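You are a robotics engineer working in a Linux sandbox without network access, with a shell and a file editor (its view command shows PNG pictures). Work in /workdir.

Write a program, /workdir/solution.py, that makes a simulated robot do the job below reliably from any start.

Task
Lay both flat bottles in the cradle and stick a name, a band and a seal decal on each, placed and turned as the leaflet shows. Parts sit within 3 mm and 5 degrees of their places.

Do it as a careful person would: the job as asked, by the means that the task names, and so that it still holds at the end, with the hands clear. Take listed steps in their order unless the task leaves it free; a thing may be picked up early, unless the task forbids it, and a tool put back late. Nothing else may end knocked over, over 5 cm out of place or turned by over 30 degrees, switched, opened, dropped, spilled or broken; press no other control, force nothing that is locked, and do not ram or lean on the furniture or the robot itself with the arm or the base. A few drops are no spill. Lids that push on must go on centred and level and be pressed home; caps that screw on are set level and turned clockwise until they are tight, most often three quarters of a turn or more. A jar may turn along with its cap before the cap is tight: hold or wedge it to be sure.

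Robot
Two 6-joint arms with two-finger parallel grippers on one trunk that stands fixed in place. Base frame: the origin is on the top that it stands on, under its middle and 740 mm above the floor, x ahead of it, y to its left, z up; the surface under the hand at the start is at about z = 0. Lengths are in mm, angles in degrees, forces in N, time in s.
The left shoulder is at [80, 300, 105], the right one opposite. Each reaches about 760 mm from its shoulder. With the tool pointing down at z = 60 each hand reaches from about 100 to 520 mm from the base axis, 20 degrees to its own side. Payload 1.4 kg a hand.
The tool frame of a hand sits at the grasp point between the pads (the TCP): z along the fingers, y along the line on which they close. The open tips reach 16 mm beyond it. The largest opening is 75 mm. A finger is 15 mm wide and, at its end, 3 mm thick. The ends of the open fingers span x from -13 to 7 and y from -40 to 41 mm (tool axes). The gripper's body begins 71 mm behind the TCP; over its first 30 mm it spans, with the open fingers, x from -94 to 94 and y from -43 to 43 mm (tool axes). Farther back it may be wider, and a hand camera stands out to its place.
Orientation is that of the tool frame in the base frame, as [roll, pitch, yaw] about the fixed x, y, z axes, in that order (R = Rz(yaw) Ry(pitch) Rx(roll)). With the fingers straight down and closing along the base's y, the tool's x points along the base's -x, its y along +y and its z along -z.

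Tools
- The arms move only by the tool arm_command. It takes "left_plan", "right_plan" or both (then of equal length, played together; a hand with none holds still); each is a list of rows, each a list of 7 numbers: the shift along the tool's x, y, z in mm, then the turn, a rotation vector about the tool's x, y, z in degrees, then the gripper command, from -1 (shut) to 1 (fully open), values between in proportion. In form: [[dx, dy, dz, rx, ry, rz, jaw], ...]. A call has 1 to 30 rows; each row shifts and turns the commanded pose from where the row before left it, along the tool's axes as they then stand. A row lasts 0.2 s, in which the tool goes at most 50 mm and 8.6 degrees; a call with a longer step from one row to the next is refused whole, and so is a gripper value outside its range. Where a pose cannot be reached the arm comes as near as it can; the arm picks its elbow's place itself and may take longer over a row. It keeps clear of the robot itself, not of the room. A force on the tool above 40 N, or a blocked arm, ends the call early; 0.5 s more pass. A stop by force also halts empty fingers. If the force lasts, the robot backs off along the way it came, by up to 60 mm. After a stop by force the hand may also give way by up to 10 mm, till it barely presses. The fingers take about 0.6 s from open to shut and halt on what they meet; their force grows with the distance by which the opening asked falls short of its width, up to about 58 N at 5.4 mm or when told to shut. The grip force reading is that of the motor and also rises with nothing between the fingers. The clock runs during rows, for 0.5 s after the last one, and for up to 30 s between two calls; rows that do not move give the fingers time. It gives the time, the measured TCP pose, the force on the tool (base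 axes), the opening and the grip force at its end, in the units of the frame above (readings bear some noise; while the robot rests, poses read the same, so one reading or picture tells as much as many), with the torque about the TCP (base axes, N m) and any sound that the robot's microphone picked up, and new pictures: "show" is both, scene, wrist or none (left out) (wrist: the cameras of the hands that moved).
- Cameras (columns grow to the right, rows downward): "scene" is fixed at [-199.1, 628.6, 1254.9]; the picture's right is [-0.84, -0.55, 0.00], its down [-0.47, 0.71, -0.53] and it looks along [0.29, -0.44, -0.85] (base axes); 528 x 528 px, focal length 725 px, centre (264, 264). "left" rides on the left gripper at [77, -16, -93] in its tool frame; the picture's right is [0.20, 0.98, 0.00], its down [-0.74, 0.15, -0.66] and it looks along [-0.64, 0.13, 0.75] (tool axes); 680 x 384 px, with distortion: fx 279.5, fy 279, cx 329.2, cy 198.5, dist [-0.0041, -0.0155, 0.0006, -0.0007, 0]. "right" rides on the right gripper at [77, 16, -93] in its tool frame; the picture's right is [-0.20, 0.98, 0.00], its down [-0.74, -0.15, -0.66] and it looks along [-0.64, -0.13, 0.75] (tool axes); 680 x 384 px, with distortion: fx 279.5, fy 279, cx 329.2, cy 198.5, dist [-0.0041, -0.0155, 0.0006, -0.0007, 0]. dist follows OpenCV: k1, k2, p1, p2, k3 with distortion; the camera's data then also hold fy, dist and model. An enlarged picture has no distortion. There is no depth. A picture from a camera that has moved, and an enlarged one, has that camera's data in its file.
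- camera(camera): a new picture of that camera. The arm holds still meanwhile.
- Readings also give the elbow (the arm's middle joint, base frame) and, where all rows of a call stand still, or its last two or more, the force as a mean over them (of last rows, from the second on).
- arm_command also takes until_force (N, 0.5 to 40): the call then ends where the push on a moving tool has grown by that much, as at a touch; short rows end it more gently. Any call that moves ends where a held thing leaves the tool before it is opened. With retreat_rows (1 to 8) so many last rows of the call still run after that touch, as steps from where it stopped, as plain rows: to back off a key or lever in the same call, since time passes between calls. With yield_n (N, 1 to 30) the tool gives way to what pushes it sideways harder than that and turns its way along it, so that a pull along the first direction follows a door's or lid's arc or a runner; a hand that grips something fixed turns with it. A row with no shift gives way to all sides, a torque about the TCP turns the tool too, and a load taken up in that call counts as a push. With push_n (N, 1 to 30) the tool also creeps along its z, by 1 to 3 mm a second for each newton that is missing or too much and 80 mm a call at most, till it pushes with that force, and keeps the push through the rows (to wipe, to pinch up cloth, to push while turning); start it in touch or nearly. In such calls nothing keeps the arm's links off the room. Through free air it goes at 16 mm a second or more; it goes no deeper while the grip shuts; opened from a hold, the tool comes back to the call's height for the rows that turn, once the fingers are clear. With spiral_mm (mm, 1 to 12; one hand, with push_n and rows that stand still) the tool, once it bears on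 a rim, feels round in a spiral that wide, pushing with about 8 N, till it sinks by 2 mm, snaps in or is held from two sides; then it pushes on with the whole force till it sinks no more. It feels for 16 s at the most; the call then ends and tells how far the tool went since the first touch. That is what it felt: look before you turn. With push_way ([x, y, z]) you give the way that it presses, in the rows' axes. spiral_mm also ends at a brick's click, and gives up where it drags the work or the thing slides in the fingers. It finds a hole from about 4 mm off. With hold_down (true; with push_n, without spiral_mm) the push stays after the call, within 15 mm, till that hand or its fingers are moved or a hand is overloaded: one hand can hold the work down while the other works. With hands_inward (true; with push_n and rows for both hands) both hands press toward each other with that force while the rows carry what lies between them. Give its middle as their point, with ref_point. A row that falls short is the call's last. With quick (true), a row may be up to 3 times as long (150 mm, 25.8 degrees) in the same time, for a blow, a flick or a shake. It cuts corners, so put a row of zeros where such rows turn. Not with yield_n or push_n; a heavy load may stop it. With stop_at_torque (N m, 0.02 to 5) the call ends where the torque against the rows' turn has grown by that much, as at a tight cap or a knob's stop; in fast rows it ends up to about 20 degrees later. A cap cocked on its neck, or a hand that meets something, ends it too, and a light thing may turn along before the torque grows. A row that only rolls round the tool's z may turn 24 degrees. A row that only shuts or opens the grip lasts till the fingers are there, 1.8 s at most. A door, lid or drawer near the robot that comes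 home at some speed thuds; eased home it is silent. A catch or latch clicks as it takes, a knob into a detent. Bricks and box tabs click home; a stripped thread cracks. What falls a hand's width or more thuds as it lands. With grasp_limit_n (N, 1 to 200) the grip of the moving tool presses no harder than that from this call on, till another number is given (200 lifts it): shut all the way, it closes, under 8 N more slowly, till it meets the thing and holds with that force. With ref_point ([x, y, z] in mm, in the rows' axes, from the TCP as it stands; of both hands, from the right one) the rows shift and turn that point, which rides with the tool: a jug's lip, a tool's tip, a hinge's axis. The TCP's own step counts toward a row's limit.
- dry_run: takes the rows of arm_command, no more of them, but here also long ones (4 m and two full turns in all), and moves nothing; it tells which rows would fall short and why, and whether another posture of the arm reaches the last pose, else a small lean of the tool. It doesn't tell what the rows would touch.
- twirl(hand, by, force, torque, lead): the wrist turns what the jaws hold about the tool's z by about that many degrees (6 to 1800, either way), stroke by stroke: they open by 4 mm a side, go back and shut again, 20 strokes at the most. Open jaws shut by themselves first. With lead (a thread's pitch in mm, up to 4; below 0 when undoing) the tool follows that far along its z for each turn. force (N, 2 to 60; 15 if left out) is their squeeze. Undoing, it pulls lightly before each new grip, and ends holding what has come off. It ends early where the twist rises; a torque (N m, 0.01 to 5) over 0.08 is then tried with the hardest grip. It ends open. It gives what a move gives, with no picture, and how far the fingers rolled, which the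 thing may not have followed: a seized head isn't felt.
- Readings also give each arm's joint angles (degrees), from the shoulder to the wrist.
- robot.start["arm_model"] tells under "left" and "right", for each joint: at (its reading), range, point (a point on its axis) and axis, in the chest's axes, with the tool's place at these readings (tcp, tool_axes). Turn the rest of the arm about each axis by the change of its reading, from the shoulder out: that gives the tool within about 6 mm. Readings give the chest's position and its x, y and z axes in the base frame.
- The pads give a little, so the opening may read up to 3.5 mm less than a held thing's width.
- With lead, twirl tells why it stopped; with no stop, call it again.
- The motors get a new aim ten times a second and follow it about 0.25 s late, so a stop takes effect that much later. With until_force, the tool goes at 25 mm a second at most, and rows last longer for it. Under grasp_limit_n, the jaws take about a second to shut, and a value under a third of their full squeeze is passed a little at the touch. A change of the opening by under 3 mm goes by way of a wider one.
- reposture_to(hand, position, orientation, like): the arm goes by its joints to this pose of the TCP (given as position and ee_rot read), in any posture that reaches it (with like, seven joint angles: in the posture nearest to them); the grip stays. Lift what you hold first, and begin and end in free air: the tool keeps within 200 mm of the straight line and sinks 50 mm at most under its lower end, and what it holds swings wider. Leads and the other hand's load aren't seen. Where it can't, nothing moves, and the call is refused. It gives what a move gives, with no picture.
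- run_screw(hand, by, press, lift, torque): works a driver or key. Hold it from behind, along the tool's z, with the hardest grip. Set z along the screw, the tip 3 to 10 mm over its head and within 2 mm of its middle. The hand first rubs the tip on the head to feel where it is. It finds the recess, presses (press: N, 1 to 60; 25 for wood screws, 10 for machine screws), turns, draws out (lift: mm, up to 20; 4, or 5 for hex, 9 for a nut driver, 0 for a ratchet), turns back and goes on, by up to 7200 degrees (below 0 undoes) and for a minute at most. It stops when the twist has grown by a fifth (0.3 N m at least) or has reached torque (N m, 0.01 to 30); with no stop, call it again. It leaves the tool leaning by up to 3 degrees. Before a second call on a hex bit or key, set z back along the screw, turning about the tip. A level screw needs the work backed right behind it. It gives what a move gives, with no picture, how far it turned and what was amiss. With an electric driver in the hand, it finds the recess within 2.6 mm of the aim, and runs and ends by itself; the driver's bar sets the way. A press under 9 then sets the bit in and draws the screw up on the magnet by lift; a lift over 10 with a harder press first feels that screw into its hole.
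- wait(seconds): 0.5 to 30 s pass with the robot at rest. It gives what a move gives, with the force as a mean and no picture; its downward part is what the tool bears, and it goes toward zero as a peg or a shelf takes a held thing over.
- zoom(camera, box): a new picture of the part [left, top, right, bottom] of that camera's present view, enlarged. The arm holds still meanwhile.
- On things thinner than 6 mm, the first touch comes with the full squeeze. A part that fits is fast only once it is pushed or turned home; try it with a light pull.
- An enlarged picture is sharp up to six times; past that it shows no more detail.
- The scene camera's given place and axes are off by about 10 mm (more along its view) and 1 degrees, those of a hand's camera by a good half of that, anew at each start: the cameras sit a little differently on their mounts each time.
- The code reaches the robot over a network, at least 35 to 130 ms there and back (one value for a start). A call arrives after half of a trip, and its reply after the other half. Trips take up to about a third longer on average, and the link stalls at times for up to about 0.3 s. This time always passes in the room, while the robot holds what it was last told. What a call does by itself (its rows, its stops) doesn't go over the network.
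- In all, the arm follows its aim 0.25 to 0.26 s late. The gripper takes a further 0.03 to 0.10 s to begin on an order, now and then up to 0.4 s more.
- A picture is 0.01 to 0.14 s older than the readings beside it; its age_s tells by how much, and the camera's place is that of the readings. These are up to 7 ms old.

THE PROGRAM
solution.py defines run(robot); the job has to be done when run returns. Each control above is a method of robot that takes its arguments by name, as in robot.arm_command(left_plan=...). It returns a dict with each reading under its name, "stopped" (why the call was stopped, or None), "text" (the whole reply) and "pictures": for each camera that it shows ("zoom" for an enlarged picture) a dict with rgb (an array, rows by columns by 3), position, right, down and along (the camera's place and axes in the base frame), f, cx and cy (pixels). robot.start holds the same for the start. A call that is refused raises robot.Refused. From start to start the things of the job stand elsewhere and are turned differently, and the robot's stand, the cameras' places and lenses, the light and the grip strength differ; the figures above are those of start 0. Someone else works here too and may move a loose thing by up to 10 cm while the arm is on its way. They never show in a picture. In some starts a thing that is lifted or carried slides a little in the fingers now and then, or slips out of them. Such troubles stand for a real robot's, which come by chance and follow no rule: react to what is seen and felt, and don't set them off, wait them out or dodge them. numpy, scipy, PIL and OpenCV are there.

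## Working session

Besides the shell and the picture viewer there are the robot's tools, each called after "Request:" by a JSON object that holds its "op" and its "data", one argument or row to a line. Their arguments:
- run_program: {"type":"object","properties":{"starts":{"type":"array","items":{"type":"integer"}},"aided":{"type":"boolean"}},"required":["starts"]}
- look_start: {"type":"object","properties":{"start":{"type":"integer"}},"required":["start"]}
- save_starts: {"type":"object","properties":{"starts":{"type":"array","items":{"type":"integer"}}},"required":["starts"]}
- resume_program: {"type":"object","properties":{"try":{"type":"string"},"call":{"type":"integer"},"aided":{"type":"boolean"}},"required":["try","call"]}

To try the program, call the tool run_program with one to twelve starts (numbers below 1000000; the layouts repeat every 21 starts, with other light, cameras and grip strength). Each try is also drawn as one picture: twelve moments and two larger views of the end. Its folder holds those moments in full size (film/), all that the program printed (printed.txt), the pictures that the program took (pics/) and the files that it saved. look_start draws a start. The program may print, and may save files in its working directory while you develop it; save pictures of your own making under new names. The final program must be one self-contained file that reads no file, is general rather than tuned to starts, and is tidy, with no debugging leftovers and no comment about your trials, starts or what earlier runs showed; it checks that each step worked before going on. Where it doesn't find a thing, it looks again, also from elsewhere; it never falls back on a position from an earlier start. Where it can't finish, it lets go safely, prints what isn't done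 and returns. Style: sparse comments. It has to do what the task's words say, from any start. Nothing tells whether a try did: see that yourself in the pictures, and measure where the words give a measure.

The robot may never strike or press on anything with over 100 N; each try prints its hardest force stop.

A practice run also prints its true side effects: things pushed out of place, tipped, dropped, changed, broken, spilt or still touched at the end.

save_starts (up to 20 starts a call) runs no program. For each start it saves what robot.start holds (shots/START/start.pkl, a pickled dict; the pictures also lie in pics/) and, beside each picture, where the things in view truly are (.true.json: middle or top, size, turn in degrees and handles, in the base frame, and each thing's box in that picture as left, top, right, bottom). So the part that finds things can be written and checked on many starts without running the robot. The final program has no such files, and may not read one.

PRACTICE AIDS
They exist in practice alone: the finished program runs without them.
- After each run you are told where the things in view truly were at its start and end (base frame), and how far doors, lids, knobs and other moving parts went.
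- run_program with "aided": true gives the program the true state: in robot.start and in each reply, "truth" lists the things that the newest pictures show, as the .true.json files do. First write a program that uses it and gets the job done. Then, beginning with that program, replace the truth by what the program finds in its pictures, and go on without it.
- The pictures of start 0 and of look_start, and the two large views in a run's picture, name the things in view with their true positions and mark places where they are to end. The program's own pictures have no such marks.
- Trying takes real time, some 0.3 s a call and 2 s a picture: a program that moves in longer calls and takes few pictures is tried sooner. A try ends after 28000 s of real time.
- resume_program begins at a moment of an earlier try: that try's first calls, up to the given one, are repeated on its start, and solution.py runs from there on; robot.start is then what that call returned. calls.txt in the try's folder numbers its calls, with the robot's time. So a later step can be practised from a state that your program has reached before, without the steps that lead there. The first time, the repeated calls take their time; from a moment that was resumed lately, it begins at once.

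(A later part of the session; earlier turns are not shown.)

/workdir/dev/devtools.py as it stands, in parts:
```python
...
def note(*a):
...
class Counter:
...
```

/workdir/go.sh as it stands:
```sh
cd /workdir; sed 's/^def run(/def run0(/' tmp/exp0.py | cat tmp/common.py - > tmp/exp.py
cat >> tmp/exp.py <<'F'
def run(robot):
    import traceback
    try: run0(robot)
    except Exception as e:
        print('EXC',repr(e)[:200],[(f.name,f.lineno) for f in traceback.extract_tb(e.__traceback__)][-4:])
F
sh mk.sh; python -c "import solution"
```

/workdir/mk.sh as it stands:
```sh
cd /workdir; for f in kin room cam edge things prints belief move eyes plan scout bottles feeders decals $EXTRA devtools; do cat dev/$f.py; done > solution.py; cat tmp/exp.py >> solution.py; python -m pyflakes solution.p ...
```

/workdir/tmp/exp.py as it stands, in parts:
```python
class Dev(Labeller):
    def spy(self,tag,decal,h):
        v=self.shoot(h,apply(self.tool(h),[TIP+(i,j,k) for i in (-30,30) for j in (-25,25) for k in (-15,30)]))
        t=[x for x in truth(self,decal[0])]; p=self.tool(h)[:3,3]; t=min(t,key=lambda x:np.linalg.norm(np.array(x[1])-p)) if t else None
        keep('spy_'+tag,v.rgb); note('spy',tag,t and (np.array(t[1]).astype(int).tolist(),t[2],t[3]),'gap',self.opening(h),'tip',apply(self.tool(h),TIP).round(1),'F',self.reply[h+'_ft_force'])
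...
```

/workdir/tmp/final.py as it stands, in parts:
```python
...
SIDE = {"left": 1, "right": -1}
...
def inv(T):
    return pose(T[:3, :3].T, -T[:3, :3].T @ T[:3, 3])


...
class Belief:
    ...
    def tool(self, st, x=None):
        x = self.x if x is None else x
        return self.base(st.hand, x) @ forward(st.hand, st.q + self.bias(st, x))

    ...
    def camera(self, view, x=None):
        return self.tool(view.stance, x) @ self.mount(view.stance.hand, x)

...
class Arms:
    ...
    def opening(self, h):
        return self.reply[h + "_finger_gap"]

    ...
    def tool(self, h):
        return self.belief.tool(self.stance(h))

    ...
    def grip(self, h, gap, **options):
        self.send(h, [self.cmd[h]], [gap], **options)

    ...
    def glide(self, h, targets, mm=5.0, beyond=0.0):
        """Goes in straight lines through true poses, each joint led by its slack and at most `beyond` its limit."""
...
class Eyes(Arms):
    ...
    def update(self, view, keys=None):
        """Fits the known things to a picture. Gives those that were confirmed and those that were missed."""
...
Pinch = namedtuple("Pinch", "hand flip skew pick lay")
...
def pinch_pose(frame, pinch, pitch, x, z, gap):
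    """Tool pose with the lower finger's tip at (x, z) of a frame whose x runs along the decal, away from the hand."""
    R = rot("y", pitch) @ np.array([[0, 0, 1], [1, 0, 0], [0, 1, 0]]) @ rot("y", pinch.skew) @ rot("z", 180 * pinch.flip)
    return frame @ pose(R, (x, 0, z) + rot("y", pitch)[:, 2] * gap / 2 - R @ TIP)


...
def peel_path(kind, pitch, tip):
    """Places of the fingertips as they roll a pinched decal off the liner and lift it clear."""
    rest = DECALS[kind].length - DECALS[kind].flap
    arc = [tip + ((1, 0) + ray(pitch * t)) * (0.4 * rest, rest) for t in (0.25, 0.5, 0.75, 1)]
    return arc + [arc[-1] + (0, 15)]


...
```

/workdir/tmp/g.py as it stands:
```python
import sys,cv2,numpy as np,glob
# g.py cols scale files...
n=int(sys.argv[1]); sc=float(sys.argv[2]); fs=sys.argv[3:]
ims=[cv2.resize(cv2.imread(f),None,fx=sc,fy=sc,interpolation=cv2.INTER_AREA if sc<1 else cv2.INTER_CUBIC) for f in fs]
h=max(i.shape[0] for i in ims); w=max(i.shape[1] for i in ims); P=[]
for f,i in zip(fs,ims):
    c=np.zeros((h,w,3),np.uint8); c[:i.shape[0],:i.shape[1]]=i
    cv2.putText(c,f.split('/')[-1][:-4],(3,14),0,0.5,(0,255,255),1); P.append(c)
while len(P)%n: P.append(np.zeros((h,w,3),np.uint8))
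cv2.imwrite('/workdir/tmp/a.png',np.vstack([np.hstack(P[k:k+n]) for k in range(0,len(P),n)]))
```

View /workdir/tmp/a.png

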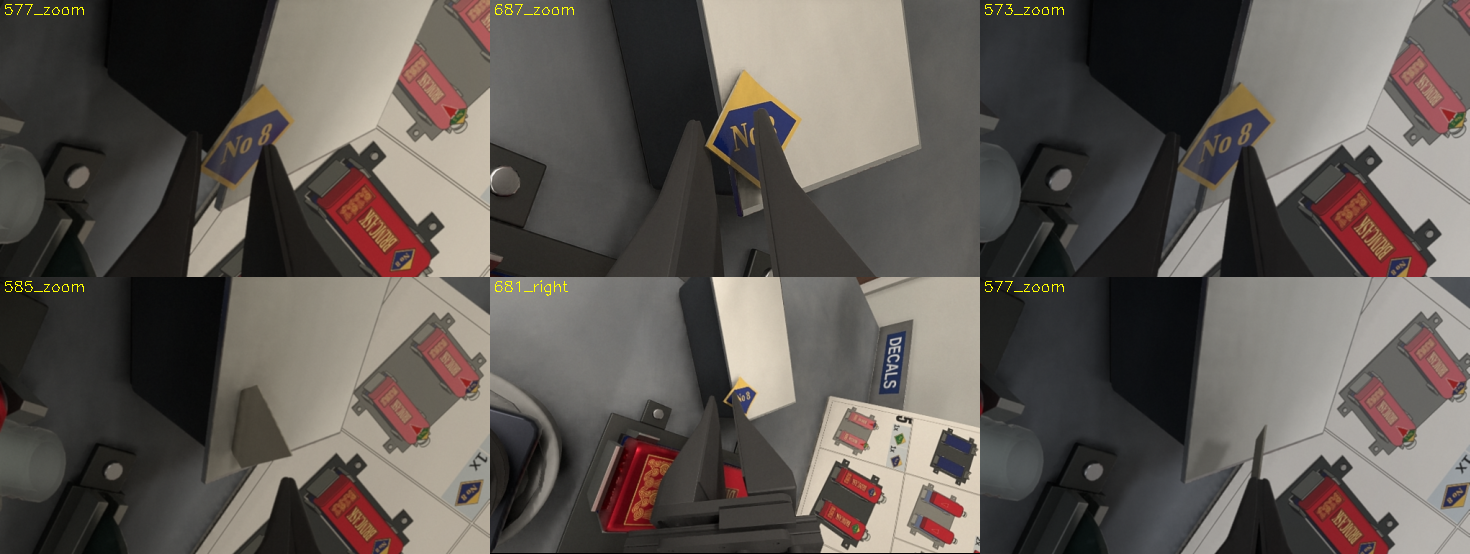

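```bash
cd /workdir; sed -n '520,532p' runs/146_start168/calls.txt | tr '\n' ';'; cat > tmp/exp0.py <<'E'
def run(robot):
    pics={h:robot.camera(camera=h)['pictures'][h] for h in SIDE}; robot.start['pictures']=pics
    J=Dev(Counter(robot,530)); h='left'; decal=('seal','left'); J.gap[h]=round(J.opening(h),1)
    p=Pinch('left',0,0,45,45)
    J.spy('start',decal,h)
    J.grip(h,0,grasp_limit_n=6); J.spy('shut6',decal,h)
    J.grip(h,0,grasp_limit_n=200); J.spy('shut',decal,h)
    shut=np.array([-3.,4.]); F=J.tool(h)@inv(pinch_pose(np.eye(4),p,45,*shut,0))
    note(F.round(2))
    for k,tip in enumerate(peel_path('seal',45,shut)):
        J.glide(h,[pinch_pose(F,p,45,*tip,0)],3); J.spy('p%d'%k,decal,h)
E
sh go.sh
```

```text
520 944.8 s arm_command;521 946.5 s arm_command;522 947.5 s arm_command;523 948.6 s arm_command;524 949.7 s arm_command;525 949.8 s zoom;526 951.4 s arm_command;527 952.4 s arm_command;528 953.5 s arm_command;529 955.5 s arm_command;530 956.3 s arm_command;531 960.0 s arm_command;532 960.1 s zoom;
```

Request:
{"op": "resume_program", "data": {
  "try": "146_start168",
  "call": 528,
  "aided": true
}}

```text
start 168: the program ran to its end; ended at 965 s after 17 calls; force stops 0; side effects: dc seal is still touched; picture: runs/150_start168/film.png
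truly, at the start (base frame, mm): flat red bottle middle [265.0, 335.0, 17.0], turned -60.0 degrees; band decal middle [239.0, 124.0, 75.0], turned 30.0 degrees; name decal middle [265.0, 91.0, 75.0], turned -60.0 degrees; blue seal decal middle [282.0, 49.0, 75.0], turned 30.0 degrees; flat red bottle middle [325.0, -428.0, 17.0], turned -90.0 degrees; band decal middle [217.0, -252.0, 75.0], turned -13.0 degrees; name decal middle [213.0, -293.0, 75.0], turned -103.0 degrees; green seal decal middle [197.0, -335.0, 75.0], turned -13.0 degrees; decal feeder middle [244.0, -303.0, 38.0], turned -103.0 degrees; decal squeegee middle [315.0, -60.0, 30.0], turned -90.0 degrees; leaflet middle [511.0, -38.0, 133.0], turned -97.0 degrees; decal feeder middle [294.0, 105.0, 38.0], turned -60.0 degrees; name decal carton middle [560.0, -390.0, 35.0], turned -87.0 degrees; seal decal carton middle [550.0, -565.0, 35.0], turned -95.0 degrees
truly, at the end (base frame, mm): flat red bottle middle [167.0, 9.0, 43.0], turned -90.0 degrees; band decal middle [100.0, 9.0, 60.0], turned -90.0 degrees; name decal middle [146.0, 9.0, 60.0], turned -91.0 degrees; blue seal decal middle [283.0, 54.0, 102.0], turned 31.0 degrees; flat red bottle middle [168.0, -127.0, 43.0], turned -90.0 degrees; band decal middle [101.0, -127.0, 60.0], turned -90.0 degrees; name decal middle [147.0, -127.0, 60.0], turned -89.0 degrees; decal feeder middle [294.0, 105.0, 38.0], turned -60.0 degrees; decal squeegee middle [315.0, -60.0, 30.0], turned -90.0 degrees; leaflet middle [511.0, -38.0, 133.0], turned -97.0 degrees; decal feeder middle [326.0, -299.0, 38.0], turned -125.0 degrees; seal decal carton middle [550.0, -565.0, 35.0], turned -95.0 degrees; name decal carton middle [560.0, -390.0, 35.0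], turned -87.0 degrees
```

```bash
cd /workdir; d=$(ls -d runs/*_start168 | tail -1); cat $d/log.txt | grep -v "try\| fit" | cut -c1-200; python tmp/g.py 4 0.55 $d/ov/*spy*
```

```text
531 spy start ([283, 50, 78], 30.0, 0) gap 14.1 tip [267.1  38.9  78.1] F [-0.3, -0.7, 0.7]
533 spy shut6 ([284, 51, 80], 31.0, 1) gap 0.0 tip [266.2  39.2  76.5] F [-0.3, -1.1, 1.0]
535 spy shut ([284, 51, 81], 31.0, 1) gap 0.0 tip [266.2  39.2  76.5] F [-0.4, -1.3, 1.2]
535 [[  0.85  -0.53  -0.01 268.76]
 [  0.53   0.85   0.06  40.56]
 [ -0.03  -0.06   1.    72.38]
 [  0.     0.     0.     1.  ]]
537 spy p0 ([285, 51, 83], 31.0, 20) gap 0.0 tip [267.3  39.8  81.8] F [-0.2, -1.6, -0.2]
539 spy p1 ([284, 51, 84], 31.0, 27) gap 0.0 tip [266.   39.8  85.1] F [0.1, 0.5, -1.4]
541 spy p2 ([283, 52, 86], 31.0, 33) gap 0.0 tip [266.5  41.2  88.7] F [0.4, -0.2, 0.0]
543 spy p3 ([284, 52, 88], 31.0, 40) gap 0.0 tip [268.   42.2  91.7] F [-0.8, -1.2, -1.2]
545 spy p4 ([283, 54, 102], 31.0, 46) gap 0.0 tip [268.4  44.1 107.5] F [0.3, -0.6, -0.4]
```

View /workdir/tmp/a.png

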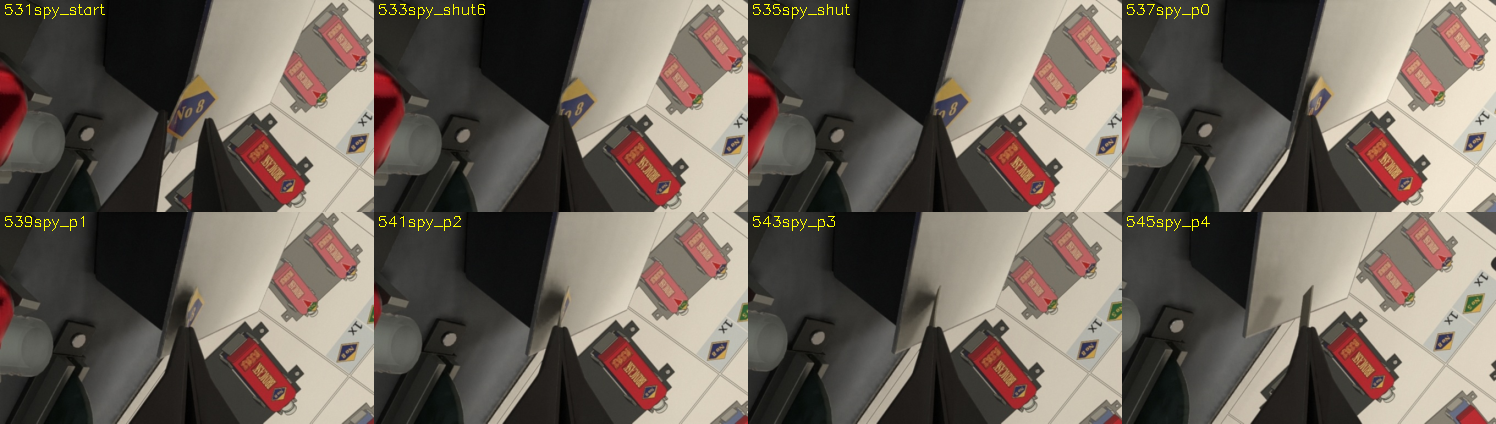

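```bash
cd /workdir; cat > tmp/exp0.py <<'E'
FWD=0.4; DX=0
def run(robot):
    pics={h:robot.camera(camera=h)['pictures'][h] for h in SIDE}; robot.start['pictures']=pics
    J=Dev(Counter(robot,530)); h='left'; decal=('seal','left'); J.gap[h]=round(J.opening(h),1)
    p=Pinch('left',0,0,45,45)
    J.grip(h,0,grasp_limit_n=6); J.grip(h,0,grasp_limit_n=200); J.spy('shut',decal,h)
    shut=np.array([-3.,4.]); F=J.tool(h)@inv(pinch_pose(np.eye(4),p,45,*shut,0))
    J.glide(h,[pinch_pose(F,p,45,*tip+(DX,0),0) for tip in peel_path('seal',45,shut)],3); J.spy('end',decal,h)
    print(open('log.txt').read())
E
sh go.sh
```

```text
(no output)
```

Request:
{"op": "resume_program", "data": {
  "try": "146_start168",
  "call": 528,
  "aided": true
}}

```text
start 168: the program ran to its end; ended at 960 s after 7 calls; force stops 0; side effects: dc seal is still touched; picture: runs/151_start168/film.png
truly, at the start (base frame, mm): flat red bottle middle [265.0, 335.0, 17.0], turned -60.0 degrees; band decal middle [239.0, 124.0, 75.0], turned 30.0 degrees; name decal middle [265.0, 91.0, 75.0], turned -60.0 degrees; blue seal decal middle [282.0, 49.0, 75.0], turned 30.0 degrees; flat red bottle middle [325.0, -428.0, 17.0], turned -90.0 degrees; band decal middle [217.0, -252.0, 75.0], turned -13.0 degrees; name decal middle [213.0, -293.0, 75.0], turned -103.0 degrees; green seal decal middle [197.0, -335.0, 75.0], turned -13.0 degrees; decal feeder middle [244.0, -303.0, 38.0], turned -103.0 degrees; decal squeegee middle [315.0, -60.0, 30.0], turned -90.0 degrees; leaflet middle [511.0, -38.0, 133.0], turned -97.0 degrees; decal feeder middle [294.0, 105.0, 38.0], turned -60.0 degrees; name decal carton middle [560.0, -390.0, 35.0], turned -87.0 degrees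; seal decal carton middle [550.0, -565.0, 35.0], turned -95.0 degrees
truly, at the end (base frame, mm): flat red bottle middle [167.0, 9.0, 43.0], turned -90.0 degrees; band decal middle [100.0, 9.0, 60.0], turned -90.0 degrees; name decal middle [146.0, 9.0, 60.0], turned -91.0 degrees; blue seal decal middle [282.0, 53.0, 103.0], turned 30.0 degrees; flat red bottle middle [168.0, -127.0, 43.0], turned -90.0 degrees; band decal middle [101.0, -127.0, 60.0], turned -90.0 degrees; name decal middle [147.0, -127.0, 60.0], turned -89.0 degrees; decal feeder middle [294.0, 105.0, 38.0], turned -60.0 degrees; decal squeegee middle [315.0, -60.0, 30.0], turned -90.0 degrees; leaflet middle [511.0, -38.0, 133.0], turned -97.0 degrees; decal feeder middle [326.0, -299.0, 38.0], turned -125.0 degrees; seal decal carton middle [550.0, -565.0, 35.0], turned -95.0 degrees; name decal carton middle [560.0, -390.0, 35.0], turned -87.0 degrees
533 spy shut ([284, 50, 80], 30.0, 3) gap 0.0 tip [265.6  38.2  77. ] F [-0.9, -1.6, 0.7]
535 spy end ([282, 53, 103], 30.0, 46) gap 0.0 tip [266.4  42.9 108.6] F [-0.2, 0.3, 0.0]
```

```bash
cd /workdir; cat > tmp/exp0.py <<'E'
DX=0
def run(robot):
    for n in (6,200): r=robot.arm_command(left_plan=[[0.0,0.0,0.0,0.0,0.0,0.0,-1.0]],grasp_limit_n=n); print(r['t'],r['left_gripper_force'])
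    pics={h:robot.camera(camera=h)['pictures'][h] for h in SIDE}; robot.start.update(r); robot.start['pictures']=pics
    J=Dev(Counter(robot,532)); h='left'; decal=('seal','left'); J.gap[h]=0
    p=Pinch('left',0,0,45,45); J.spy('shut',decal,h)
    shut=np.array([-3.,4.]); F=J.tool(h)@inv(pinch_pose(np.eye(4),p,45,*shut,0))
    J.glide(h,[pinch_pose(F,p,45,*tip+(DX,0),0) for tip in peel_path('seal',45,shut)],3); J.spy('end',decal,h)
    print(open('log.txt').read())
E
sh go.sh; cat runs/146_start168/pics/577_zoom.json | head -c 600; echo; cat runs/146_start168/pics/585_zoom.json | head -c 600;  echo; cat runs/144_start147/pics/573_zoom.json | head -c 300; echo;  cat runs/144_start147/pics/577_zoom.json | head -c 300
```

```text
{"position": [149.0, 63.7, 140.7], "right": [0.483, 0.5807, 0.6554], "down": [0.0831, -0.7755, 0.6258], "along": [0.8716, -0.2478, -0.4229], "f": 804.2, "cx": 293.6, "cy": 276.6, "age_s": 0.035}
{"position": [151.3, 65.6, 176.1], "right": [0.4805, 0.5818, 0.6562], "down": [0.0853, -0.7758, 0.6252], "along": [0.8728, -0.2445, -0.4225], "f": 662.0, "cx": 376.1, "cy": 348.2, "age_s": 0.039}
{"position": [148.9, 63.7, 141.8], "right": [0.4833, 0.5827, 0.6533], "down": [0.0866, -0.7744, 0.6267], "along": [0.8712, -0.2463, -0.4248], "f": 853.5, "cx": 333.9, "cy": 312.4, "age_s": 0.099}
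{"position": [152.4, 63.9, 174.3], "right": [0.4791, 0.5822, 0.657], "down": [0.0861, -0.7759, 0.6249], "along": [0.8736, -0.2428, -0.4218], "f": 680.7, "cx": 398.3, "cy": 373.5, "age_s": 0.083}
```

Request:
{"op": "resume_program", "data": {
  "try": "146_start168",
  "call": 528,
  "aided": true
}}

```text
start 168: the program ran to its end; ended at 960 s after 7 calls; force stops 0; side effects: none; picture: runs/152_start168/film.png
truly, at the start (base frame, mm): flat red bottle middle [265.0, 335.0, 17.0], turned -60.0 degrees; band decal middle [239.0, 124.0, 75.0], turned 30.0 degrees; name decal middle [265.0, 91.0, 75.0], turned -60.0 degrees; blue seal decal middle [282.0, 49.0, 75.0], turned 30.0 degrees; flat red bottle middle [325.0, -428.0, 17.0], turned -90.0 degrees; band decal middle [217.0, -252.0, 75.0], turned -13.0 degrees; name decal middle [213.0, -293.0, 75.0], turned -103.0 degrees; green seal decal middle [197.0, -335.0, 75.0], turned -13.0 degrees; decal feeder middle [244.0, -303.0, 38.0], turned -103.0 degrees; decal squeegee middle [315.0, -60.0, 30.0], turned -90.0 degrees; leaflet middle [511.0, -38.0, 133.0], turned -97.0 degrees; decal feeder middle [294.0, 105.0, 38.0], turned -60.0 degrees; name decal carton middle [560.0, -390.0, 35.0], turned -87.0 degrees; seal decal carton middle [550.0, -565.0, 35.0], turned -95.0 degrees
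truly, at the end (base frame, mm): flat red bottle middle [167.0, 9.0, 43.0], turned -90.0 degrees; band decal middle [100.0, 9.0, 60.0], turned -90.0 degrees; name decal middle [146.0, 9.0, 60.0], turned -91.0 degrees; blue seal decal middle [294.0, 54.0, 87.0], turned -150.0 degrees; flat red bottle middle [168.0, -127.0, 43.0], turned -90.0 degrees; band decal middle [101.0, -127.0, 60.0], turned -90.0 degrees; name decal middle [147.0, -127.0, 60.0], turned -89.0 degrees; decal feeder middle [294.0, 105.0, 38.0], turned -60.0 degrees; decal squeegee middle [315.0, -60.0, 30.0], turned -90.0 degrees; leaflet middle [511.0, -38.0, 133.0], turned -97.0 degrees; decal feeder middle [326.0, -299.0, 38.0], turned -125.0 degrees; seal decal carton middle [550.0, -565.0, 35.0], turned -95.0 degrees; name decal carton middle [560.0, -390.0, 35.0], turned -87.0 degrees
955.4 44.3
956.3 44.3
533 spy shut ([294, 54, 87], -150.0, 95) gap 0.0 tip [267.6  39.2  78.2] F [-0.1, -0.7, 0.0]
535 spy end ([294, 54, 87], -150.0, 95) gap 0.0 tip [270.6  44.9 112.7] F [-0.9, 0.3, -0.2]
```

```bash
cd /workdir; echo 0 > tmp/counter; cat > solution.py <<'E'
import time
def run(robot):
    k=int(open('/workdir/tmp/counter').read()); open('/workdir/tmp/counter','w').write(str(k+1))
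    def grip(gap,n=None):
        r=robot.arm_command(left_plan=[[0.0,0.0,0.0,0.0,0.0,0.0,gap/37.5-1]],**({'grasp_limit_n':n} if n else {}))
        print(gap,n,r['t'],r['left_finger_gap'],r['left_gripper_force'],end=' | ')
    if k==0: grip(4); return
    if k==1: grip(4); grip(0,6); grip(0,200); return
    time.sleep(0.023*(k-1)); grip(0,6); grip(0,200)
E
```

```text
(no output)
```

Request:
{"op": "resume_program", "data": {
  "try": "146_start168",
  "call": 528
}}

```text
start 168: the program ran to its end; ended at 955 s after 1 calls; force stops 0; side effects: dc seal is still touched; picture: runs/153_start168/film.png
truly, at the start (base frame, mm): flat red bottle middle [265.0, 335.0, 17.0], turned -60.0 degrees; band decal middle [239.0, 124.0, 75.0], turned 30.0 degrees; name decal middle [265.0, 91.0, 75.0], turned -60.0 degrees; blue seal decal middle [282.0, 49.0, 75.0], turned 30.0 degrees; flat red bottle middle [325.0, -428.0, 17.0], turned -90.0 degrees; band decal middle [217.0, -252.0, 75.0], turned -13.0 degrees; name decal middle [213.0, -293.0, 75.0], turned -103.0 degrees; green seal decal middle [197.0, -335.0, 75.0], turned -13.0 degrees; decal feeder middle [244.0, -303.0, 38.0], turned -103.0 degrees; decal squeegee middle [315.0, -60.0, 30.0], turned -90.0 degrees; leaflet middle [511.0, -38.0, 133.0], turned -97.0 degrees; decal feeder middle [294.0, 105.0, 38.0], turned -60.0 degrees; name decal carton middle [560.0, -390.0, 35.0], turned -87.0 degrees; seal decal carton middle [550.0, -565.0, 35.0], turned -95.0 degrees
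truly, at the end (base frame, mm): flat red bottle middle [167.0, 9.0, 43.0], turned -90.0 degrees; band decal middle [100.0, 9.0, 60.0], turned -90.0 degrees; name decal middle [146.0, 9.0, 60.0], turned -91.0 degrees; blue seal decal middle [284.0, 50.0, 79.0], turned 30.0 degrees; flat red bottle middle [168.0, -127.0, 43.0], turned -90.0 degrees; band decal middle [101.0, -127.0, 60.0], turned -90.0 degrees; name decal middle [147.0, -127.0, 60.0], turned -89.0 degrees; decal feeder middle [294.0, 105.0, 38.0], turned -60.0 degrees; decal squeegee middle [315.0, -60.0, 30.0], turned -90.0 degrees; leaflet middle [511.0, -38.0, 133.0], turned -97.0 degrees; decal feeder middle [326.0, -299.0, 38.0], turned -125.0 degrees; seal decal carton middle [550.0, -565.0, 35.0], turned -95.0 degrees; name decal carton middle [560.0, -390.0, 35.0], turned -87.0 degrees
4 None 954.5 4.0 0.3 |
```

Request:
{"op": "resume_program", "data": {
  "try": "146_start168",
  "call": 528
}}

```text
start 168: the program ran to its end; ended at 956 s after 3 calls; force stops 0; side effects: dc seal is still touched; picture: runs/154_start168/film.png
truly, at the start (base frame, mm): flat red bottle middle [265.0, 335.0, 17.0], turned -60.0 degrees; band decal middle [239.0, 124.0, 75.0], turned 30.0 degrees; name decal middle [265.0, 91.0, 75.0], turned -60.0 degrees; blue seal decal middle [282.0, 49.0, 75.0], turned 30.0 degrees; flat red bottle middle [325.0, -428.0, 17.0], turned -90.0 degrees; band decal middle [217.0, -252.0, 75.0], turned -13.0 degrees; name decal middle [213.0, -293.0, 75.0], turned -103.0 degrees; green seal decal middle [197.0, -335.0, 75.0], turned -13.0 degrees; decal feeder middle [244.0, -303.0, 38.0], turned -103.0 degrees; decal squeegee middle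 [315.0, -60.0, 30.0], turned -90.0 degrees; leaflet middle [511.0, -38.0, 133.0], turned -97.0 degrees; decal feeder middle [294.0, 105.0, 38.0], turned -60.0 degrees; name decal carton middle [560.0, -390.0, 35.0], turned -87.0 degrees; seal decal carton middle [550.0, -565.0, 35.0], turned -95.0 degrees
truly, at the end (base frame, mm): flat red bottle middle [167.0, 9.0, 43.0], turned -90.0 degrees; band decal middle [100.0, 9.0, 60.0], turned -90.0 degrees; name decal middle [146.0, 9.0, 60.0], turned -91.0 degrees; blue seal decal middle [284.0, 50.0, 80.0], turned 30.0 degrees; flat red bottle middle [168.0, -127.0, 43.0], turned -90.0 degrees; band decal middle [101.0, -127.0, 60.0], turned -90.0 degrees; name decal middle [147.0, -127.0, 60.0], turned -89.0 degrees; decal feeder middle [294.0, 105.0, 38.0], turned -60.0 degrees; decal squeegee middle [315.0, -60.0, 30.0], turned -90.0 degrees; leaflet middle [511.0, -38.0, 133.0], turned -97.0 degrees; decal feeder middle [326.0, -299.0, 38.0], turned -125.0 degrees; seal decal carton middle [550.0, -565.0, 35.0], turned -95.0 degrees; name decal carton middle [560.0, -390.0, 35.0], turned -87.0 degrees
4 None 954.5 4.0 0.3 | 0 6 955.6 0.0 42.8 | 0 200 956.4 0.0 42.8 |
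```

Request:
{"op": "resume_program", "data": {
  "try": "146_start168",
  "call": 528
}}

```text
start 168: the program ran to its end; ended at 956 s after 2 calls; force stops 0; side effects: none; picture: runs/155_start168/film.png
truly, at the start (base frame, mm): flat red bottle middle [265.0, 335.0, 17.0], turned -60.0 degrees; band decal middle [239.0, 124.0, 75.0], turned 30.0 degrees; name decal middle [265.0, 91.0, 75.0], turned -60.0 degrees; blue seal decal middle [282.0, 49.0, 75.0], turned 30.0 degrees; flat red bottle middle [325.0, -428.0, 17.0], turned -90.0 degrees; band decal middle [217.0, -252.0, 75.0], turned -13.0 degrees; name decal middle [213.0, -293.0, 75.0], turned -103.0 degrees; green seal decal middle [197.0, -335.0, 75.0], turned -13.0 degrees; decal feeder middle [244.0, -303.0, 38.0], turned -103.0 degrees; decal squeegee middle [315.0, -60.0, 30.0], turned -90.0 degrees; leaflet middle [511.0, -38.0, 133.0], turned -97.0 degrees; decal feeder middle [294.0, 105.0, 38.0], turned -60.0 degrees; name decal carton middle [560.0, -390.0, 35.0], turned -87.0 degrees; seal decal carton middle [550.0, -565.0, 35.0], turned -95.0 degrees
truly, at the end (base frame, mm): flat red bottle middle [167.0, 9.0, 43.0], turned -90.0 degrees; band decal middle [100.0, 9.0, 60.0], turned -90.0 degrees; name decal middle [146.0, 9.0, 60.0], turned -91.0 degrees; blue seal decal middle [294.0, 54.0, 87.0], turned -150.0 degrees; flat red bottle middle [168.0, -127.0, 43.0], turned -90.0 degrees; band decal middle [101.0, -127.0, 60.0], turned -90.0 degrees; name decal middle [147.0, -127.0, 60.0], turned -89.0 degrees; decal feeder middle [294.0, 105.0, 38.0], turned -60.0 degrees; decal squeegee middle [315.0, -60.0, 30.0], turned -90.0 degrees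; leaflet middle [511.0, -38.0, 133.0], turned -97.0 degrees; decal feeder middle [326.0, -299.0, 38.0], turned -125.0 degrees; seal decal carton middle [550.0, -565.0, 35.0], turned -95.0 degrees; name decal carton middle [560.0, -390.0, 35.0], turned -87.0 degrees
0 6 955.5 0.0 44.3 | 0 200 956.3 0.0 44.3 |
```

Request:
{"op": "resume_program", "data": {
  "try": "146_start168",
  "call": 528
}}

```text
start 168: the program ran to its end; ended at 956 s after 2 calls; force stops 0; side effects: none; picture: runs/156_start168/film.png
truly, at the start (base frame, mm): flat red bottle middle [265.0, 335.0, 17.0], turned -60.0 degrees; band decal middle [239.0, 124.0, 75.0], turned 30.0 degrees; name decal middle [265.0, 91.0, 75.0], turned -60.0 degrees; blue seal decal middle [282.0, 49.0, 75.0], turned 30.0 degrees; flat red bottle middle [325.0, -428.0, 17.0], turned -90.0 degrees; band decal middle [217.0, -252.0, 75.0], turned -13.0 degrees; name decal middle [213.0, -293.0, 75.0], turned -103.0 degrees; green seal decal middle [197.0, -335.0, 75.0], turned -13.0 degrees; decal feeder middle [244.0, -303.0, 38.0], turned -103.0 degrees; decal squeegee middle [315.0, -60.0, 30.0], turned -90.0 degrees; leaflet middle [511.0, -38.0, 133.0], turned -97.0 degrees; decal feeder middle [294.0, 105.0, 38.0], turned -60.0 degrees; name decal carton middle [560.0, -390.0, 35.0], turned -87.0 degrees; seal decal carton middle [550.0, -565.0, 35.0], turned -95.0 degrees
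truly, at the end (base frame, mm): flat red bottle middle [167.0, 9.0, 43.0], turned -90.0 degrees; band decal middle [100.0, 9.0, 60.0], turned -90.0 degrees; name decal middle [146.0, 9.0, 60.0], turned -91.0 degrees; blue seal decal middle [294.0, 54.0, 87.0], turned -150.0 degrees; flat red bottle middle [168.0, -127.0, 43.0], turned -90.0 degrees; band decal middle [101.0, -127.0, 60.0], turned -90.0 degrees; name decal middle [147.0, -127.0, 60.0], turned -89.0 degrees; decal feeder middle [294.0, 105.0, 38.0], turned -60.0 degrees; decal squeegee middle [315.0, -60.0, 30.0], turned -90.0 degrees; leaflet middle [511.0, -38.0, 133.0], turned -97.0 degrees; decal feeder middle [326.0, -299.0, 38.0], turned -125.0 degrees; seal decal carton middle [550.0, -565.0, 35.0], turned -95.0 degrees; name decal carton middle [560.0, -390.0, 35.0], turned -87.0 degrees
0 6 955.5 0.0 44.3 | 0 200 956.3 0.0 44.3 |
```

Request:
{"op": "resume_program", "data": {
  "try": "146_start168",
  "call": 528
}}

```text
start 168: the program ran to its end; ended at 956 s after 2 calls; force stops 0; side effects: none; picture: runs/157_start168/film.png
truly, at the start (base frame, mm): flat red bottle middle [265.0, 335.0, 17.0], turned -60.0 degrees; band decal middle [239.0, 124.0, 75.0], turned 30.0 degrees; name decal middle [265.0, 91.0, 75.0], turned -60.0 degrees; blue seal decal middle [282.0, 49.0, 75.0], turned 30.0 degrees; flat red bottle middle [325.0, -428.0, 17.0], turned -90.0 degrees; band decal middle [217.0, -252.0, 75.0], turned -13.0 degrees; name decal middle [213.0, -293.0, 75.0], turned -103.0 degrees; green seal decal middle [197.0, -335.0, 75.0], turned -13.0 degrees; decal feeder middle [244.0, -303.0, 38.0], turned -103.0 degrees; decal squeegee middle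 [315.0, -60.0, 30.0], turned -90.0 degrees; leaflet middle [511.0, -38.0, 133.0], turned -97.0 degrees; decal feeder middle [294.0, 105.0, 38.0], turned -60.0 degrees; name decal carton middle [560.0, -390.0, 35.0], turned -87.0 degrees; seal decal carton middle [550.0, -565.0, 35.0], turned -95.0 degrees
truly, at the end (base frame, mm): flat red bottle middle [167.0, 9.0, 43.0], turned -90.0 degrees; band decal middle [100.0, 9.0, 60.0], turned -90.0 degrees; name decal middle [146.0, 9.0, 60.0], turned -91.0 degrees; blue seal decal middle [293.0, 54.0, 87.0], turned -150.0 degrees; flat red bottle middle [168.0, -127.0, 43.0], turned -90.0 degrees; band decal middle [101.0, -127.0, 60.0], turned -90.0 degrees; name decal middle [147.0, -127.0, 60.0], turned -89.0 degrees; decal feeder middle [294.0, 105.0, 38.0], turned -60.0 degrees; decal squeegee middle [315.0, -60.0, 30.0], turned -90.0 degrees; leaflet middle [511.0, -38.0, 133.0], turned -97.0 degrees; decal feeder middle [326.0, -299.0, 38.0], turned -125.0 degrees; seal decal carton middle [550.0, -565.0, 35.0], turned -95.0 degrees; name decal carton middle [560.0, -390.0, 35.0], turned -87.0 degrees
0 6 955.0 0.0 44.3 | 0 200 955.9 0.0 44.3 |
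```

Request:
{"op": "resume_program", "data": {
  "try": "146_start168",
  "call": 528
}}

```text
start 168: the program ran to its end; ended at 956 s after 2 calls; force stops 0; side effects: dc seal is still touched; picture: runs/158_start168/film.png
truly, at the start (base frame, mm): flat red bottle middle [265.0, 335.0, 17.0], turned -60.0 degrees; band decal middle [239.0, 124.0, 75.0], turned 30.0 degrees; name decal middle [265.0, 91.0, 75.0], turned -60.0 degrees; blue seal decal middle [282.0, 49.0, 75.0], turned 30.0 degrees; flat red bottle middle [325.0, -428.0, 17.0], turned -90.0 degrees; band decal middle [217.0, -252.0, 75.0], turned -13.0 degrees; name decal middle [213.0, -293.0, 75.0], turned -103.0 degrees; green seal decal middle [197.0, -335.0, 75.0], turned -13.0 degrees; decal feeder middle [244.0, -303.0, 38.0], turned -103.0 degrees; decal squeegee middle [315.0, -60.0, 30.0], turned -90.0 degrees; leaflet middle [511.0, -38.0, 133.0], turned -97.0 degrees; decal feeder middle [294.0, 105.0, 38.0], turned -60.0 degrees; name decal carton middle [560.0, -390.0, 35.0], turned -87.0 degrees; seal decal carton middle [550.0, -565.0, 35.0], turned -95.0 degrees
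truly, at the end (base frame, mm): flat red bottle middle [167.0, 9.0, 43.0], turned -90.0 degrees; band decal middle [100.0, 9.0, 60.0], turned -90.0 degrees; name decal middle [146.0, 9.0, 60.0], turned -91.0 degrees; blue seal decal middle [284.0, 50.0, 80.0], turned 30.0 degrees; flat red bottle middle [168.0, -127.0, 43.0], turned -90.0 degrees; band decal middle [101.0, -127.0, 60.0], turned -90.0 degrees; name decal middle [147.0, -127.0, 60.0], turned -89.0 degrees; decal feeder middle [294.0, 105.0, 38.0], turned -60.0 degrees; decal squeegee middle [315.0, -60.0, 30.0], turned -90.0 degrees; leaflet middle [511.0, -38.0, 133.0], turned -97.0 degrees; decal feeder middle [326.0, -299.0, 38.0], turned -125.0 degrees; seal decal carton middle [550.0, -565.0, 35.0], turned -95.0 degrees; name decal carton middle [560.0, -390.0, 35.0], turned -87.0 degrees
0 6 955.0 0.0 41.6 | 0 200 955.9 0.0 41.7 |
```

```bash
cd /workdir; echo 0 > tmp/counter; cat > solution.py <<'E'
import time
def run(robot):
    k=int(open('/workdir/tmp/counter').read()); open('/workdir/tmp/counter','w').write(str(k+1))
    def grip(gap,n=None):
        r=robot.arm_command(left_plan=[[0.0,0.0,0.0,0.0,0.0,0.0,gap/37.5-1]],**({'grasp_limit_n':n} if n else {}))
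        print(gap,n,r['t'],r['left_finger_gap'],r['left_gripper_force'],end=' | ')
    time.sleep((0.069,0.092,0.2,0.33,0.47,0.6)[k]); grip(4,6); grip(0,6); grip(0,200)
E
```

```text
(no output)
```

Request:
{"op": "resume_program", "data": {
  "try": "146_start168",
  "call": 528
}}

```text
start 168: the program ran to its end; ended at 957 s after 3 calls; force stops 0; side effects: none; picture: runs/159_start168/film.png
truly, at the start (base frame, mm): flat red bottle middle [265.0, 335.0, 17.0], turned -60.0 degrees; band decal middle [239.0, 124.0, 75.0], turned 30.0 degrees; name decal middle [265.0, 91.0, 75.0], turned -60.0 degrees; blue seal decal middle [282.0, 49.0, 75.0], turned 30.0 degrees; flat red bottle middle [325.0, -428.0, 17.0], turned -90.0 degrees; band decal middle [217.0, -252.0, 75.0], turned -13.0 degrees; name decal middle [213.0, -293.0, 75.0], turned -103.0 degrees; green seal decal middle [197.0, -335.0, 75.0], turned -13.0 degrees; decal feeder middle [244.0, -303.0, 38.0], turned -103.0 degrees; decal squeegee middle [315.0, -60.0, 30.0], turned -90.0 degrees; leaflet middle [511.0, -38.0, 133.0], turned -97.0 degrees; decal feeder middle [294.0, 105.0, 38.0], turned -60.0 degrees; name decal carton middle [560.0, -390.0, 35.0], turned -87.0 degrees; seal decal carton middle [550.0, -565.0, 35.0], turned -95.0 degrees
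truly, at the end (base frame, mm): flat red bottle middle [167.0, 9.0, 43.0], turned -90.0 degrees; band decal middle [100.0, 9.0, 60.0], turned -90.0 degrees; name decal middle [146.0, 9.0, 60.0], turned -91.0 degrees; blue seal decal middle [294.0, 54.0, 87.0], turned -150.0 degrees; flat red bottle middle [168.0, -127.0, 43.0], turned -90.0 degrees; band decal middle [101.0, -127.0, 60.0], turned -90.0 degrees; name decal middle [147.0, -127.0, 60.0], turned -89.0 degrees; decal feeder middle [294.0, 105.0, 38.0], turned -60.0 degrees; decal squeegee middle [315.0, -60.0, 30.0], turned -90.0 degrees; leaflet middle [511.0, -38.0, 133.0], turned -97.0 degrees; decal feeder middle [326.0, -299.0, 38.0], turned -125.0 degrees; seal decal carton middle [550.0, -565.0, 35.0], turned -95.0 degrees; name decal carton middle [560.0, -390.0, 35.0], turned -87.0 degrees
4 6 955.3 3.3 0.0 | 0 6 956.2 0.0 39.5 | 0 200 957.1 0.0 39.7 |
```

Request:
{"op": "resume_program", "data": {
  "try": "146_start168",
  "call": 528
}}

```text
start 168: the program ran to its end; ended at 957 s after 3 calls; force stops 0; side effects: none; picture: runs/160_start168/film.png
truly, at the start (base frame, mm): flat red bottle middle [265.0, 335.0, 17.0], turned -60.0 degrees; band decal middle [239.0, 124.0, 75.0], turned 30.0 degrees; name decal middle [265.0, 91.0, 75.0], turned -60.0 degrees; blue seal decal middle [282.0, 49.0, 75.0], turned 30.0 degrees; flat red bottle middle [325.0, -428.0, 17.0], turned -90.0 degrees; band decal middle [217.0, -252.0, 75.0], turned -13.0 degrees; name decal middle [213.0, -293.0, 75.0], turned -103.0 degrees; green seal decal middle [197.0, -335.0, 75.0], turned -13.0 degrees; decal feeder middle [244.0, -303.0, 38.0], turned -103.0 degrees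; decal squeegee middle [315.0, -60.0, 30.0], turned -90.0 degrees; leaflet middle [511.0, -38.0, 133.0], turned -97.0 degrees; decal feeder middle [294.0, 105.0, 38.0], turned -60.0 degrees; name decal carton middle [560.0, -390.0, 35.0], turned -87.0 degrees; seal decal carton middle [550.0, -565.0, 35.0], turned -95.0 degrees
truly, at the end (base frame, mm): flat red bottle middle [167.0, 9.0, 43.0], turned -90.0 degrees; band decal middle [100.0, 9.0, 60.0], turned -90.0 degrees; name decal middle [146.0, 9.0, 60.0], turned -91.0 degrees; blue seal decal middle [294.0, 54.0, 87.0], turned -150.0 degrees; flat red bottle middle [168.0, -127.0, 43.0], turned -90.0 degrees; band decal middle [101.0, -127.0, 60.0], turned -90.0 degrees; name decal middle [147.0, -127.0, 60.0], turned -89.0 degrees; decal feeder middle [294.0, 105.0, 38.0], turned -60.0 degrees; decal squeegee middle [315.0, -60.0, 30.0], turned -90.0 degrees; leaflet middle [511.0, -38.0, 133.0], turned -97.0 degrees; decal feeder middle [326.0, -299.0, 38.0], turned -125.0 degrees; seal decal carton middle [550.0, -565.0, 35.0], turned -95.0 degrees; name decal carton middle [560.0, -390.0, 35.0], turned -87.0 degrees
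4 6 955.1 3.3 0.0 | 0 6 956.5 0.0 39.5 | 0 200 957.4 0.0 39.7 |
```

Request:
{"op": "resume_program", "data": {
  "try": "146_start168",
  "call": 528
}}

```text
start 168: the program ran to its end; ended at 957 s after 3 calls; force stops 0; side effects: dc seal is still touched; picture: runs/161_start168/film.png
truly, at the start (base frame, mm): flat red bottle middle [265.0, 335.0, 17.0], turned -60.0 degrees; band decal middle [239.0, 124.0, 75.0], turned 30.0 degrees; name decal middle [265.0, 91.0, 75.0], turned -60.0 degrees; blue seal decal middle [282.0, 49.0, 75.0], turned 30.0 degrees; flat red bottle middle [325.0, -428.0, 17.0], turned -90.0 degrees; band decal middle [217.0, -252.0, 75.0], turned -13.0 degrees; name decal middle [213.0, -293.0, 75.0], turned -103.0 degrees; green seal decal middle [197.0, -335.0, 75.0], turned -13.0 degrees; decal feeder middle [244.0, -303.0, 38.0], turned -103.0 degrees; decal squeegee middle [315.0, -60.0, 30.0], turned -90.0 degrees; leaflet middle [511.0, -38.0, 133.0], turned -97.0 degrees; decal feeder middle [294.0, 105.0, 38.0], turned -60.0 degrees; name decal carton middle [560.0, -390.0, 35.0], turned -87.0 degrees; seal decal carton middle [550.0, -565.0, 35.0], turned -95.0 degrees
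truly, at the end (base frame, mm): flat red bottle middle [167.0, 9.0, 43.0], turned -90.0 degrees; band decal middle [100.0, 9.0, 60.0], turned -90.0 degrees; name decal middle [146.0, 9.0, 60.0], turned -91.0 degrees; blue seal decal middle [284.0, 50.0, 80.0], turned 30.0 degrees; flat red bottle middle [168.0, -127.0, 43.0], turned -90.0 degrees; band decal middle [101.0, -127.0, 60.0], turned -90.0 degrees; name decal middle [147.0, -127.0, 60.0], turned -89.0 degrees; decal feeder middle [294.0, 105.0, 38.0], turned -60.0 degrees; decal squeegee middle [315.0, -60.0, 30.0], turned -90.0 degrees; leaflet middle [511.0, -38.0, 133.0], turned -97.0 degrees; decal feeder middle [326.0, -299.0, 38.0], turned -125.0 degrees; seal decal carton middle [550.0, -565.0, 35.0], turned -95.0 degrees; name decal carton middle [560.0, -390.0, 35.0], turned -87.0 degrees
4 6 954.9 4.2 0.3 | 0 6 955.8 0.0 42.1 | 0 200 956.6 0.0 42.1 |
```

Request:
{"op": "resume_program", "data": {
  "try": "146_start168",
  "call": 528
}}

```text
start 168: the program ran to its end; ended at 957 s after 3 calls; force stops 0; side effects: dc seal is still touched; picture: runs/162_start168/film.png
truly, at the start (base frame, mm): flat red bottle middle [265.0, 335.0, 17.0], turned -60.0 degrees; band decal middle [239.0, 124.0, 75.0], turned 30.0 degrees; name decal middle [265.0, 91.0, 75.0], turned -60.0 degrees; blue seal decal middle [282.0, 49.0, 75.0], turned 30.0 degrees; flat red bottle middle [325.0, -428.0, 17.0], turned -90.0 degrees; band decal middle [217.0, -252.0, 75.0], turned -13.0 degrees; name decal middle [213.0, -293.0, 75.0], turned -103.0 degrees; green seal decal middle [197.0, -335.0, 75.0], turned -13.0 degrees; decal feeder middle [244.0, -303.0, 38.0], turned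 -103.0 degrees; decal squeegee middle [315.0, -60.0, 30.0], turned -90.0 degrees; leaflet middle [511.0, -38.0, 133.0], turned -97.0 degrees; decal feeder middle [294.0, 105.0, 38.0], turned -60.0 degrees; name decal carton middle [560.0, -390.0, 35.0], turned -87.0 degrees; seal decal carton middle [550.0, -565.0, 35.0], turned -95.0 degrees
truly, at the end (base frame, mm): flat red bottle middle [167.0, 9.0, 43.0], turned -90.0 degrees; band decal middle [100.0, 9.0, 60.0], turned -90.0 degrees; name decal middle [146.0, 9.0, 60.0], turned -91.0 degrees; blue seal decal middle [284.0, 50.0, 80.0], turned 30.0 degrees; flat red bottle middle [168.0, -127.0, 43.0], turned -90.0 degrees; band decal middle [101.0, -127.0, 60.0], turned -90.0 degrees; name decal middle [147.0, -127.0, 60.0], turned -89.0 degrees; decal feeder middle [294.0, 105.0, 38.0], turned -60.0 degrees; decal squeegee middle [315.0, -60.0, 30.0], turned -90.0 degrees; leaflet middle [511.0, -38.0, 133.0], turned -97.0 degrees; decal feeder middle [326.0, -299.0, 38.0], turned -125.0 degrees; seal decal carton middle [550.0, -565.0, 35.0], turned -95.0 degrees; name decal carton middle [560.0, -390.0, 35.0], turned -87.0 degrees
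4 6 955.0 4.2 0.3 | 0 6 955.9 0.0 42.7 | 0 200 956.8 0.0 42.0 |
```

Request:
{"op": "resume_program", "data": {
  "try": "146_start168",
  "call": 528
}}

```text
start 168: the program ran to its end; ended at 957 s after 3 calls; force stops 0; side effects: dc seal is still touched; picture: runs/163_start168/film.png
truly, at the start (base frame, mm): flat red bottle middle [265.0, 335.0, 17.0], turned -60.0 degrees; band decal middle [239.0, 124.0, 75.0], turned 30.0 degrees; name decal middle [265.0, 91.0, 75.0], turned -60.0 degrees; blue seal decal middle [282.0, 49.0, 75.0], turned 30.0 degrees; flat red bottle middle [325.0, -428.0, 17.0], turned -90.0 degrees; band decal middle [217.0, -252.0, 75.0], turned -13.0 degrees; name decal middle [213.0, -293.0, 75.0], turned -103.0 degrees; green seal decal middle [197.0, -335.0, 75.0], turned -13.0 degrees; decal feeder middle [244.0, -303.0, 38.0], turned -103.0 degrees; decal squeegee middle [315.0, -60.0, 30.0], turned -90.0 degrees; leaflet middle [511.0, -38.0, 133.0], turned -97.0 degrees; decal feeder middle [294.0, 105.0, 38.0], turned -60.0 degrees; name decal carton middle [560.0, -390.0, 35.0], turned -87.0 degrees; seal decal carton middle [550.0, -565.0, 35.0], turned -95.0 degrees
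truly, at the end (base frame, mm): flat red bottle middle [167.0, 9.0, 43.0], turned -90.0 degrees; band decal middle [100.0, 9.0, 60.0], turned -90.0 degrees; name decal middle [146.0, 9.0, 60.0], turned -91.0 degrees; blue seal decal middle [284.0, 50.0, 80.0], turned 30.0 degrees; flat red bottle middle [168.0, -127.0, 43.0], turned -90.0 degrees; band decal middle [101.0, -127.0, 60.0], turned -90.0 degrees; name decal middle [147.0, -127.0, 60.0], turned -89.0 degrees; decal feeder middle [294.0, 105.0, 38.0], turned -60.0 degrees; decal squeegee middle [315.0, -60.0, 30.0], turned -90.0 degrees; leaflet middle [511.0, -38.0, 133.0], turned -97.0 degrees; decal feeder middle [326.0, -299.0, 38.0], turned -125.0 degrees; seal decal carton middle [550.0, -565.0, 35.0], turned -95.0 degrees; name decal carton middle [560.0, -390.0, 35.0], turned -87.0 degrees
4 6 955.2 4.2 0.3 | 0 6 956.2 0.0 43.0 | 0 200 957.1 0.0 42.3 |
```

Request:
{"op": "resume_program", "data": {
  "try": "146_start168",
  "call": 528
}}

```text
start 168: the program ran to its end; ended at 957 s after 3 calls; force stops 0; side effects: dc seal is still touched; picture: runs/164_start168/film.png
truly, at the start (base frame, mm): flat red bottle middle [265.0, 335.0, 17.0], turned -60.0 degrees; band decal middle [239.0, 124.0, 75.0], turned 30.0 degrees; name decal middle [265.0, 91.0, 75.0], turned -60.0 degrees; blue seal decal middle [282.0, 49.0, 75.0], turned 30.0 degrees; flat red bottle middle [325.0, -428.0, 17.0], turned -90.0 degrees; band decal middle [217.0, -252.0, 75.0], turned -13.0 degrees; name decal middle [213.0, -293.0, 75.0], turned -103.0 degrees; green seal decal middle [197.0, -335.0, 75.0], turned -13.0 degrees; decal feeder middle [244.0, -303.0, 38.0], turned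 -103.0 degrees; decal squeegee middle [315.0, -60.0, 30.0], turned -90.0 degrees; leaflet middle [511.0, -38.0, 133.0], turned -97.0 degrees; decal feeder middle [294.0, 105.0, 38.0], turned -60.0 degrees; name decal carton middle [560.0, -390.0, 35.0], turned -87.0 degrees; seal decal carton middle [550.0, -565.0, 35.0], turned -95.0 degrees
truly, at the end (base frame, mm): flat red bottle middle [167.0, 9.0, 43.0], turned -90.0 degrees; band decal middle [100.0, 9.0, 60.0], turned -90.0 degrees; name decal middle [146.0, 9.0, 60.0], turned -91.0 degrees; blue seal decal middle [285.0, 50.0, 80.0], turned 30.0 degrees; flat red bottle middle [168.0, -127.0, 43.0], turned -90.0 degrees; band decal middle [101.0, -127.0, 60.0], turned -90.0 degrees; name decal middle [147.0, -127.0, 60.0], turned -89.0 degrees; decal feeder middle [294.0, 105.0, 38.0], turned -60.0 degrees; decal squeegee middle [315.0, -60.0, 30.0], turned -90.0 degrees; leaflet middle [511.0, -38.0, 133.0], turned -97.0 degrees; decal feeder middle [326.0, -299.0, 38.0], turned -125.0 degrees; seal decal carton middle [550.0, -565.0, 35.0], turned -95.0 degrees; name decal carton middle [560.0, -390.0, 35.0], turned -87.0 degrees
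4 6 955.3 4.2 0.3 | 0 6 956.2 0.0 42.0 | 0 200 957.1 0.0 42.0 |
```

```bash
cd /workdir; cp tmp/final_v1.py solution.py; cp dev_bak13/*.py dev/; cmp solution.py runs/146_start174/solution.py && echo identical; python -c "import solution; print(solution.run)"; grep -c "open(\|note(\|pickle" solution.py
```

```text
identical
<function run at 0x7fc51c96a520>
0
```

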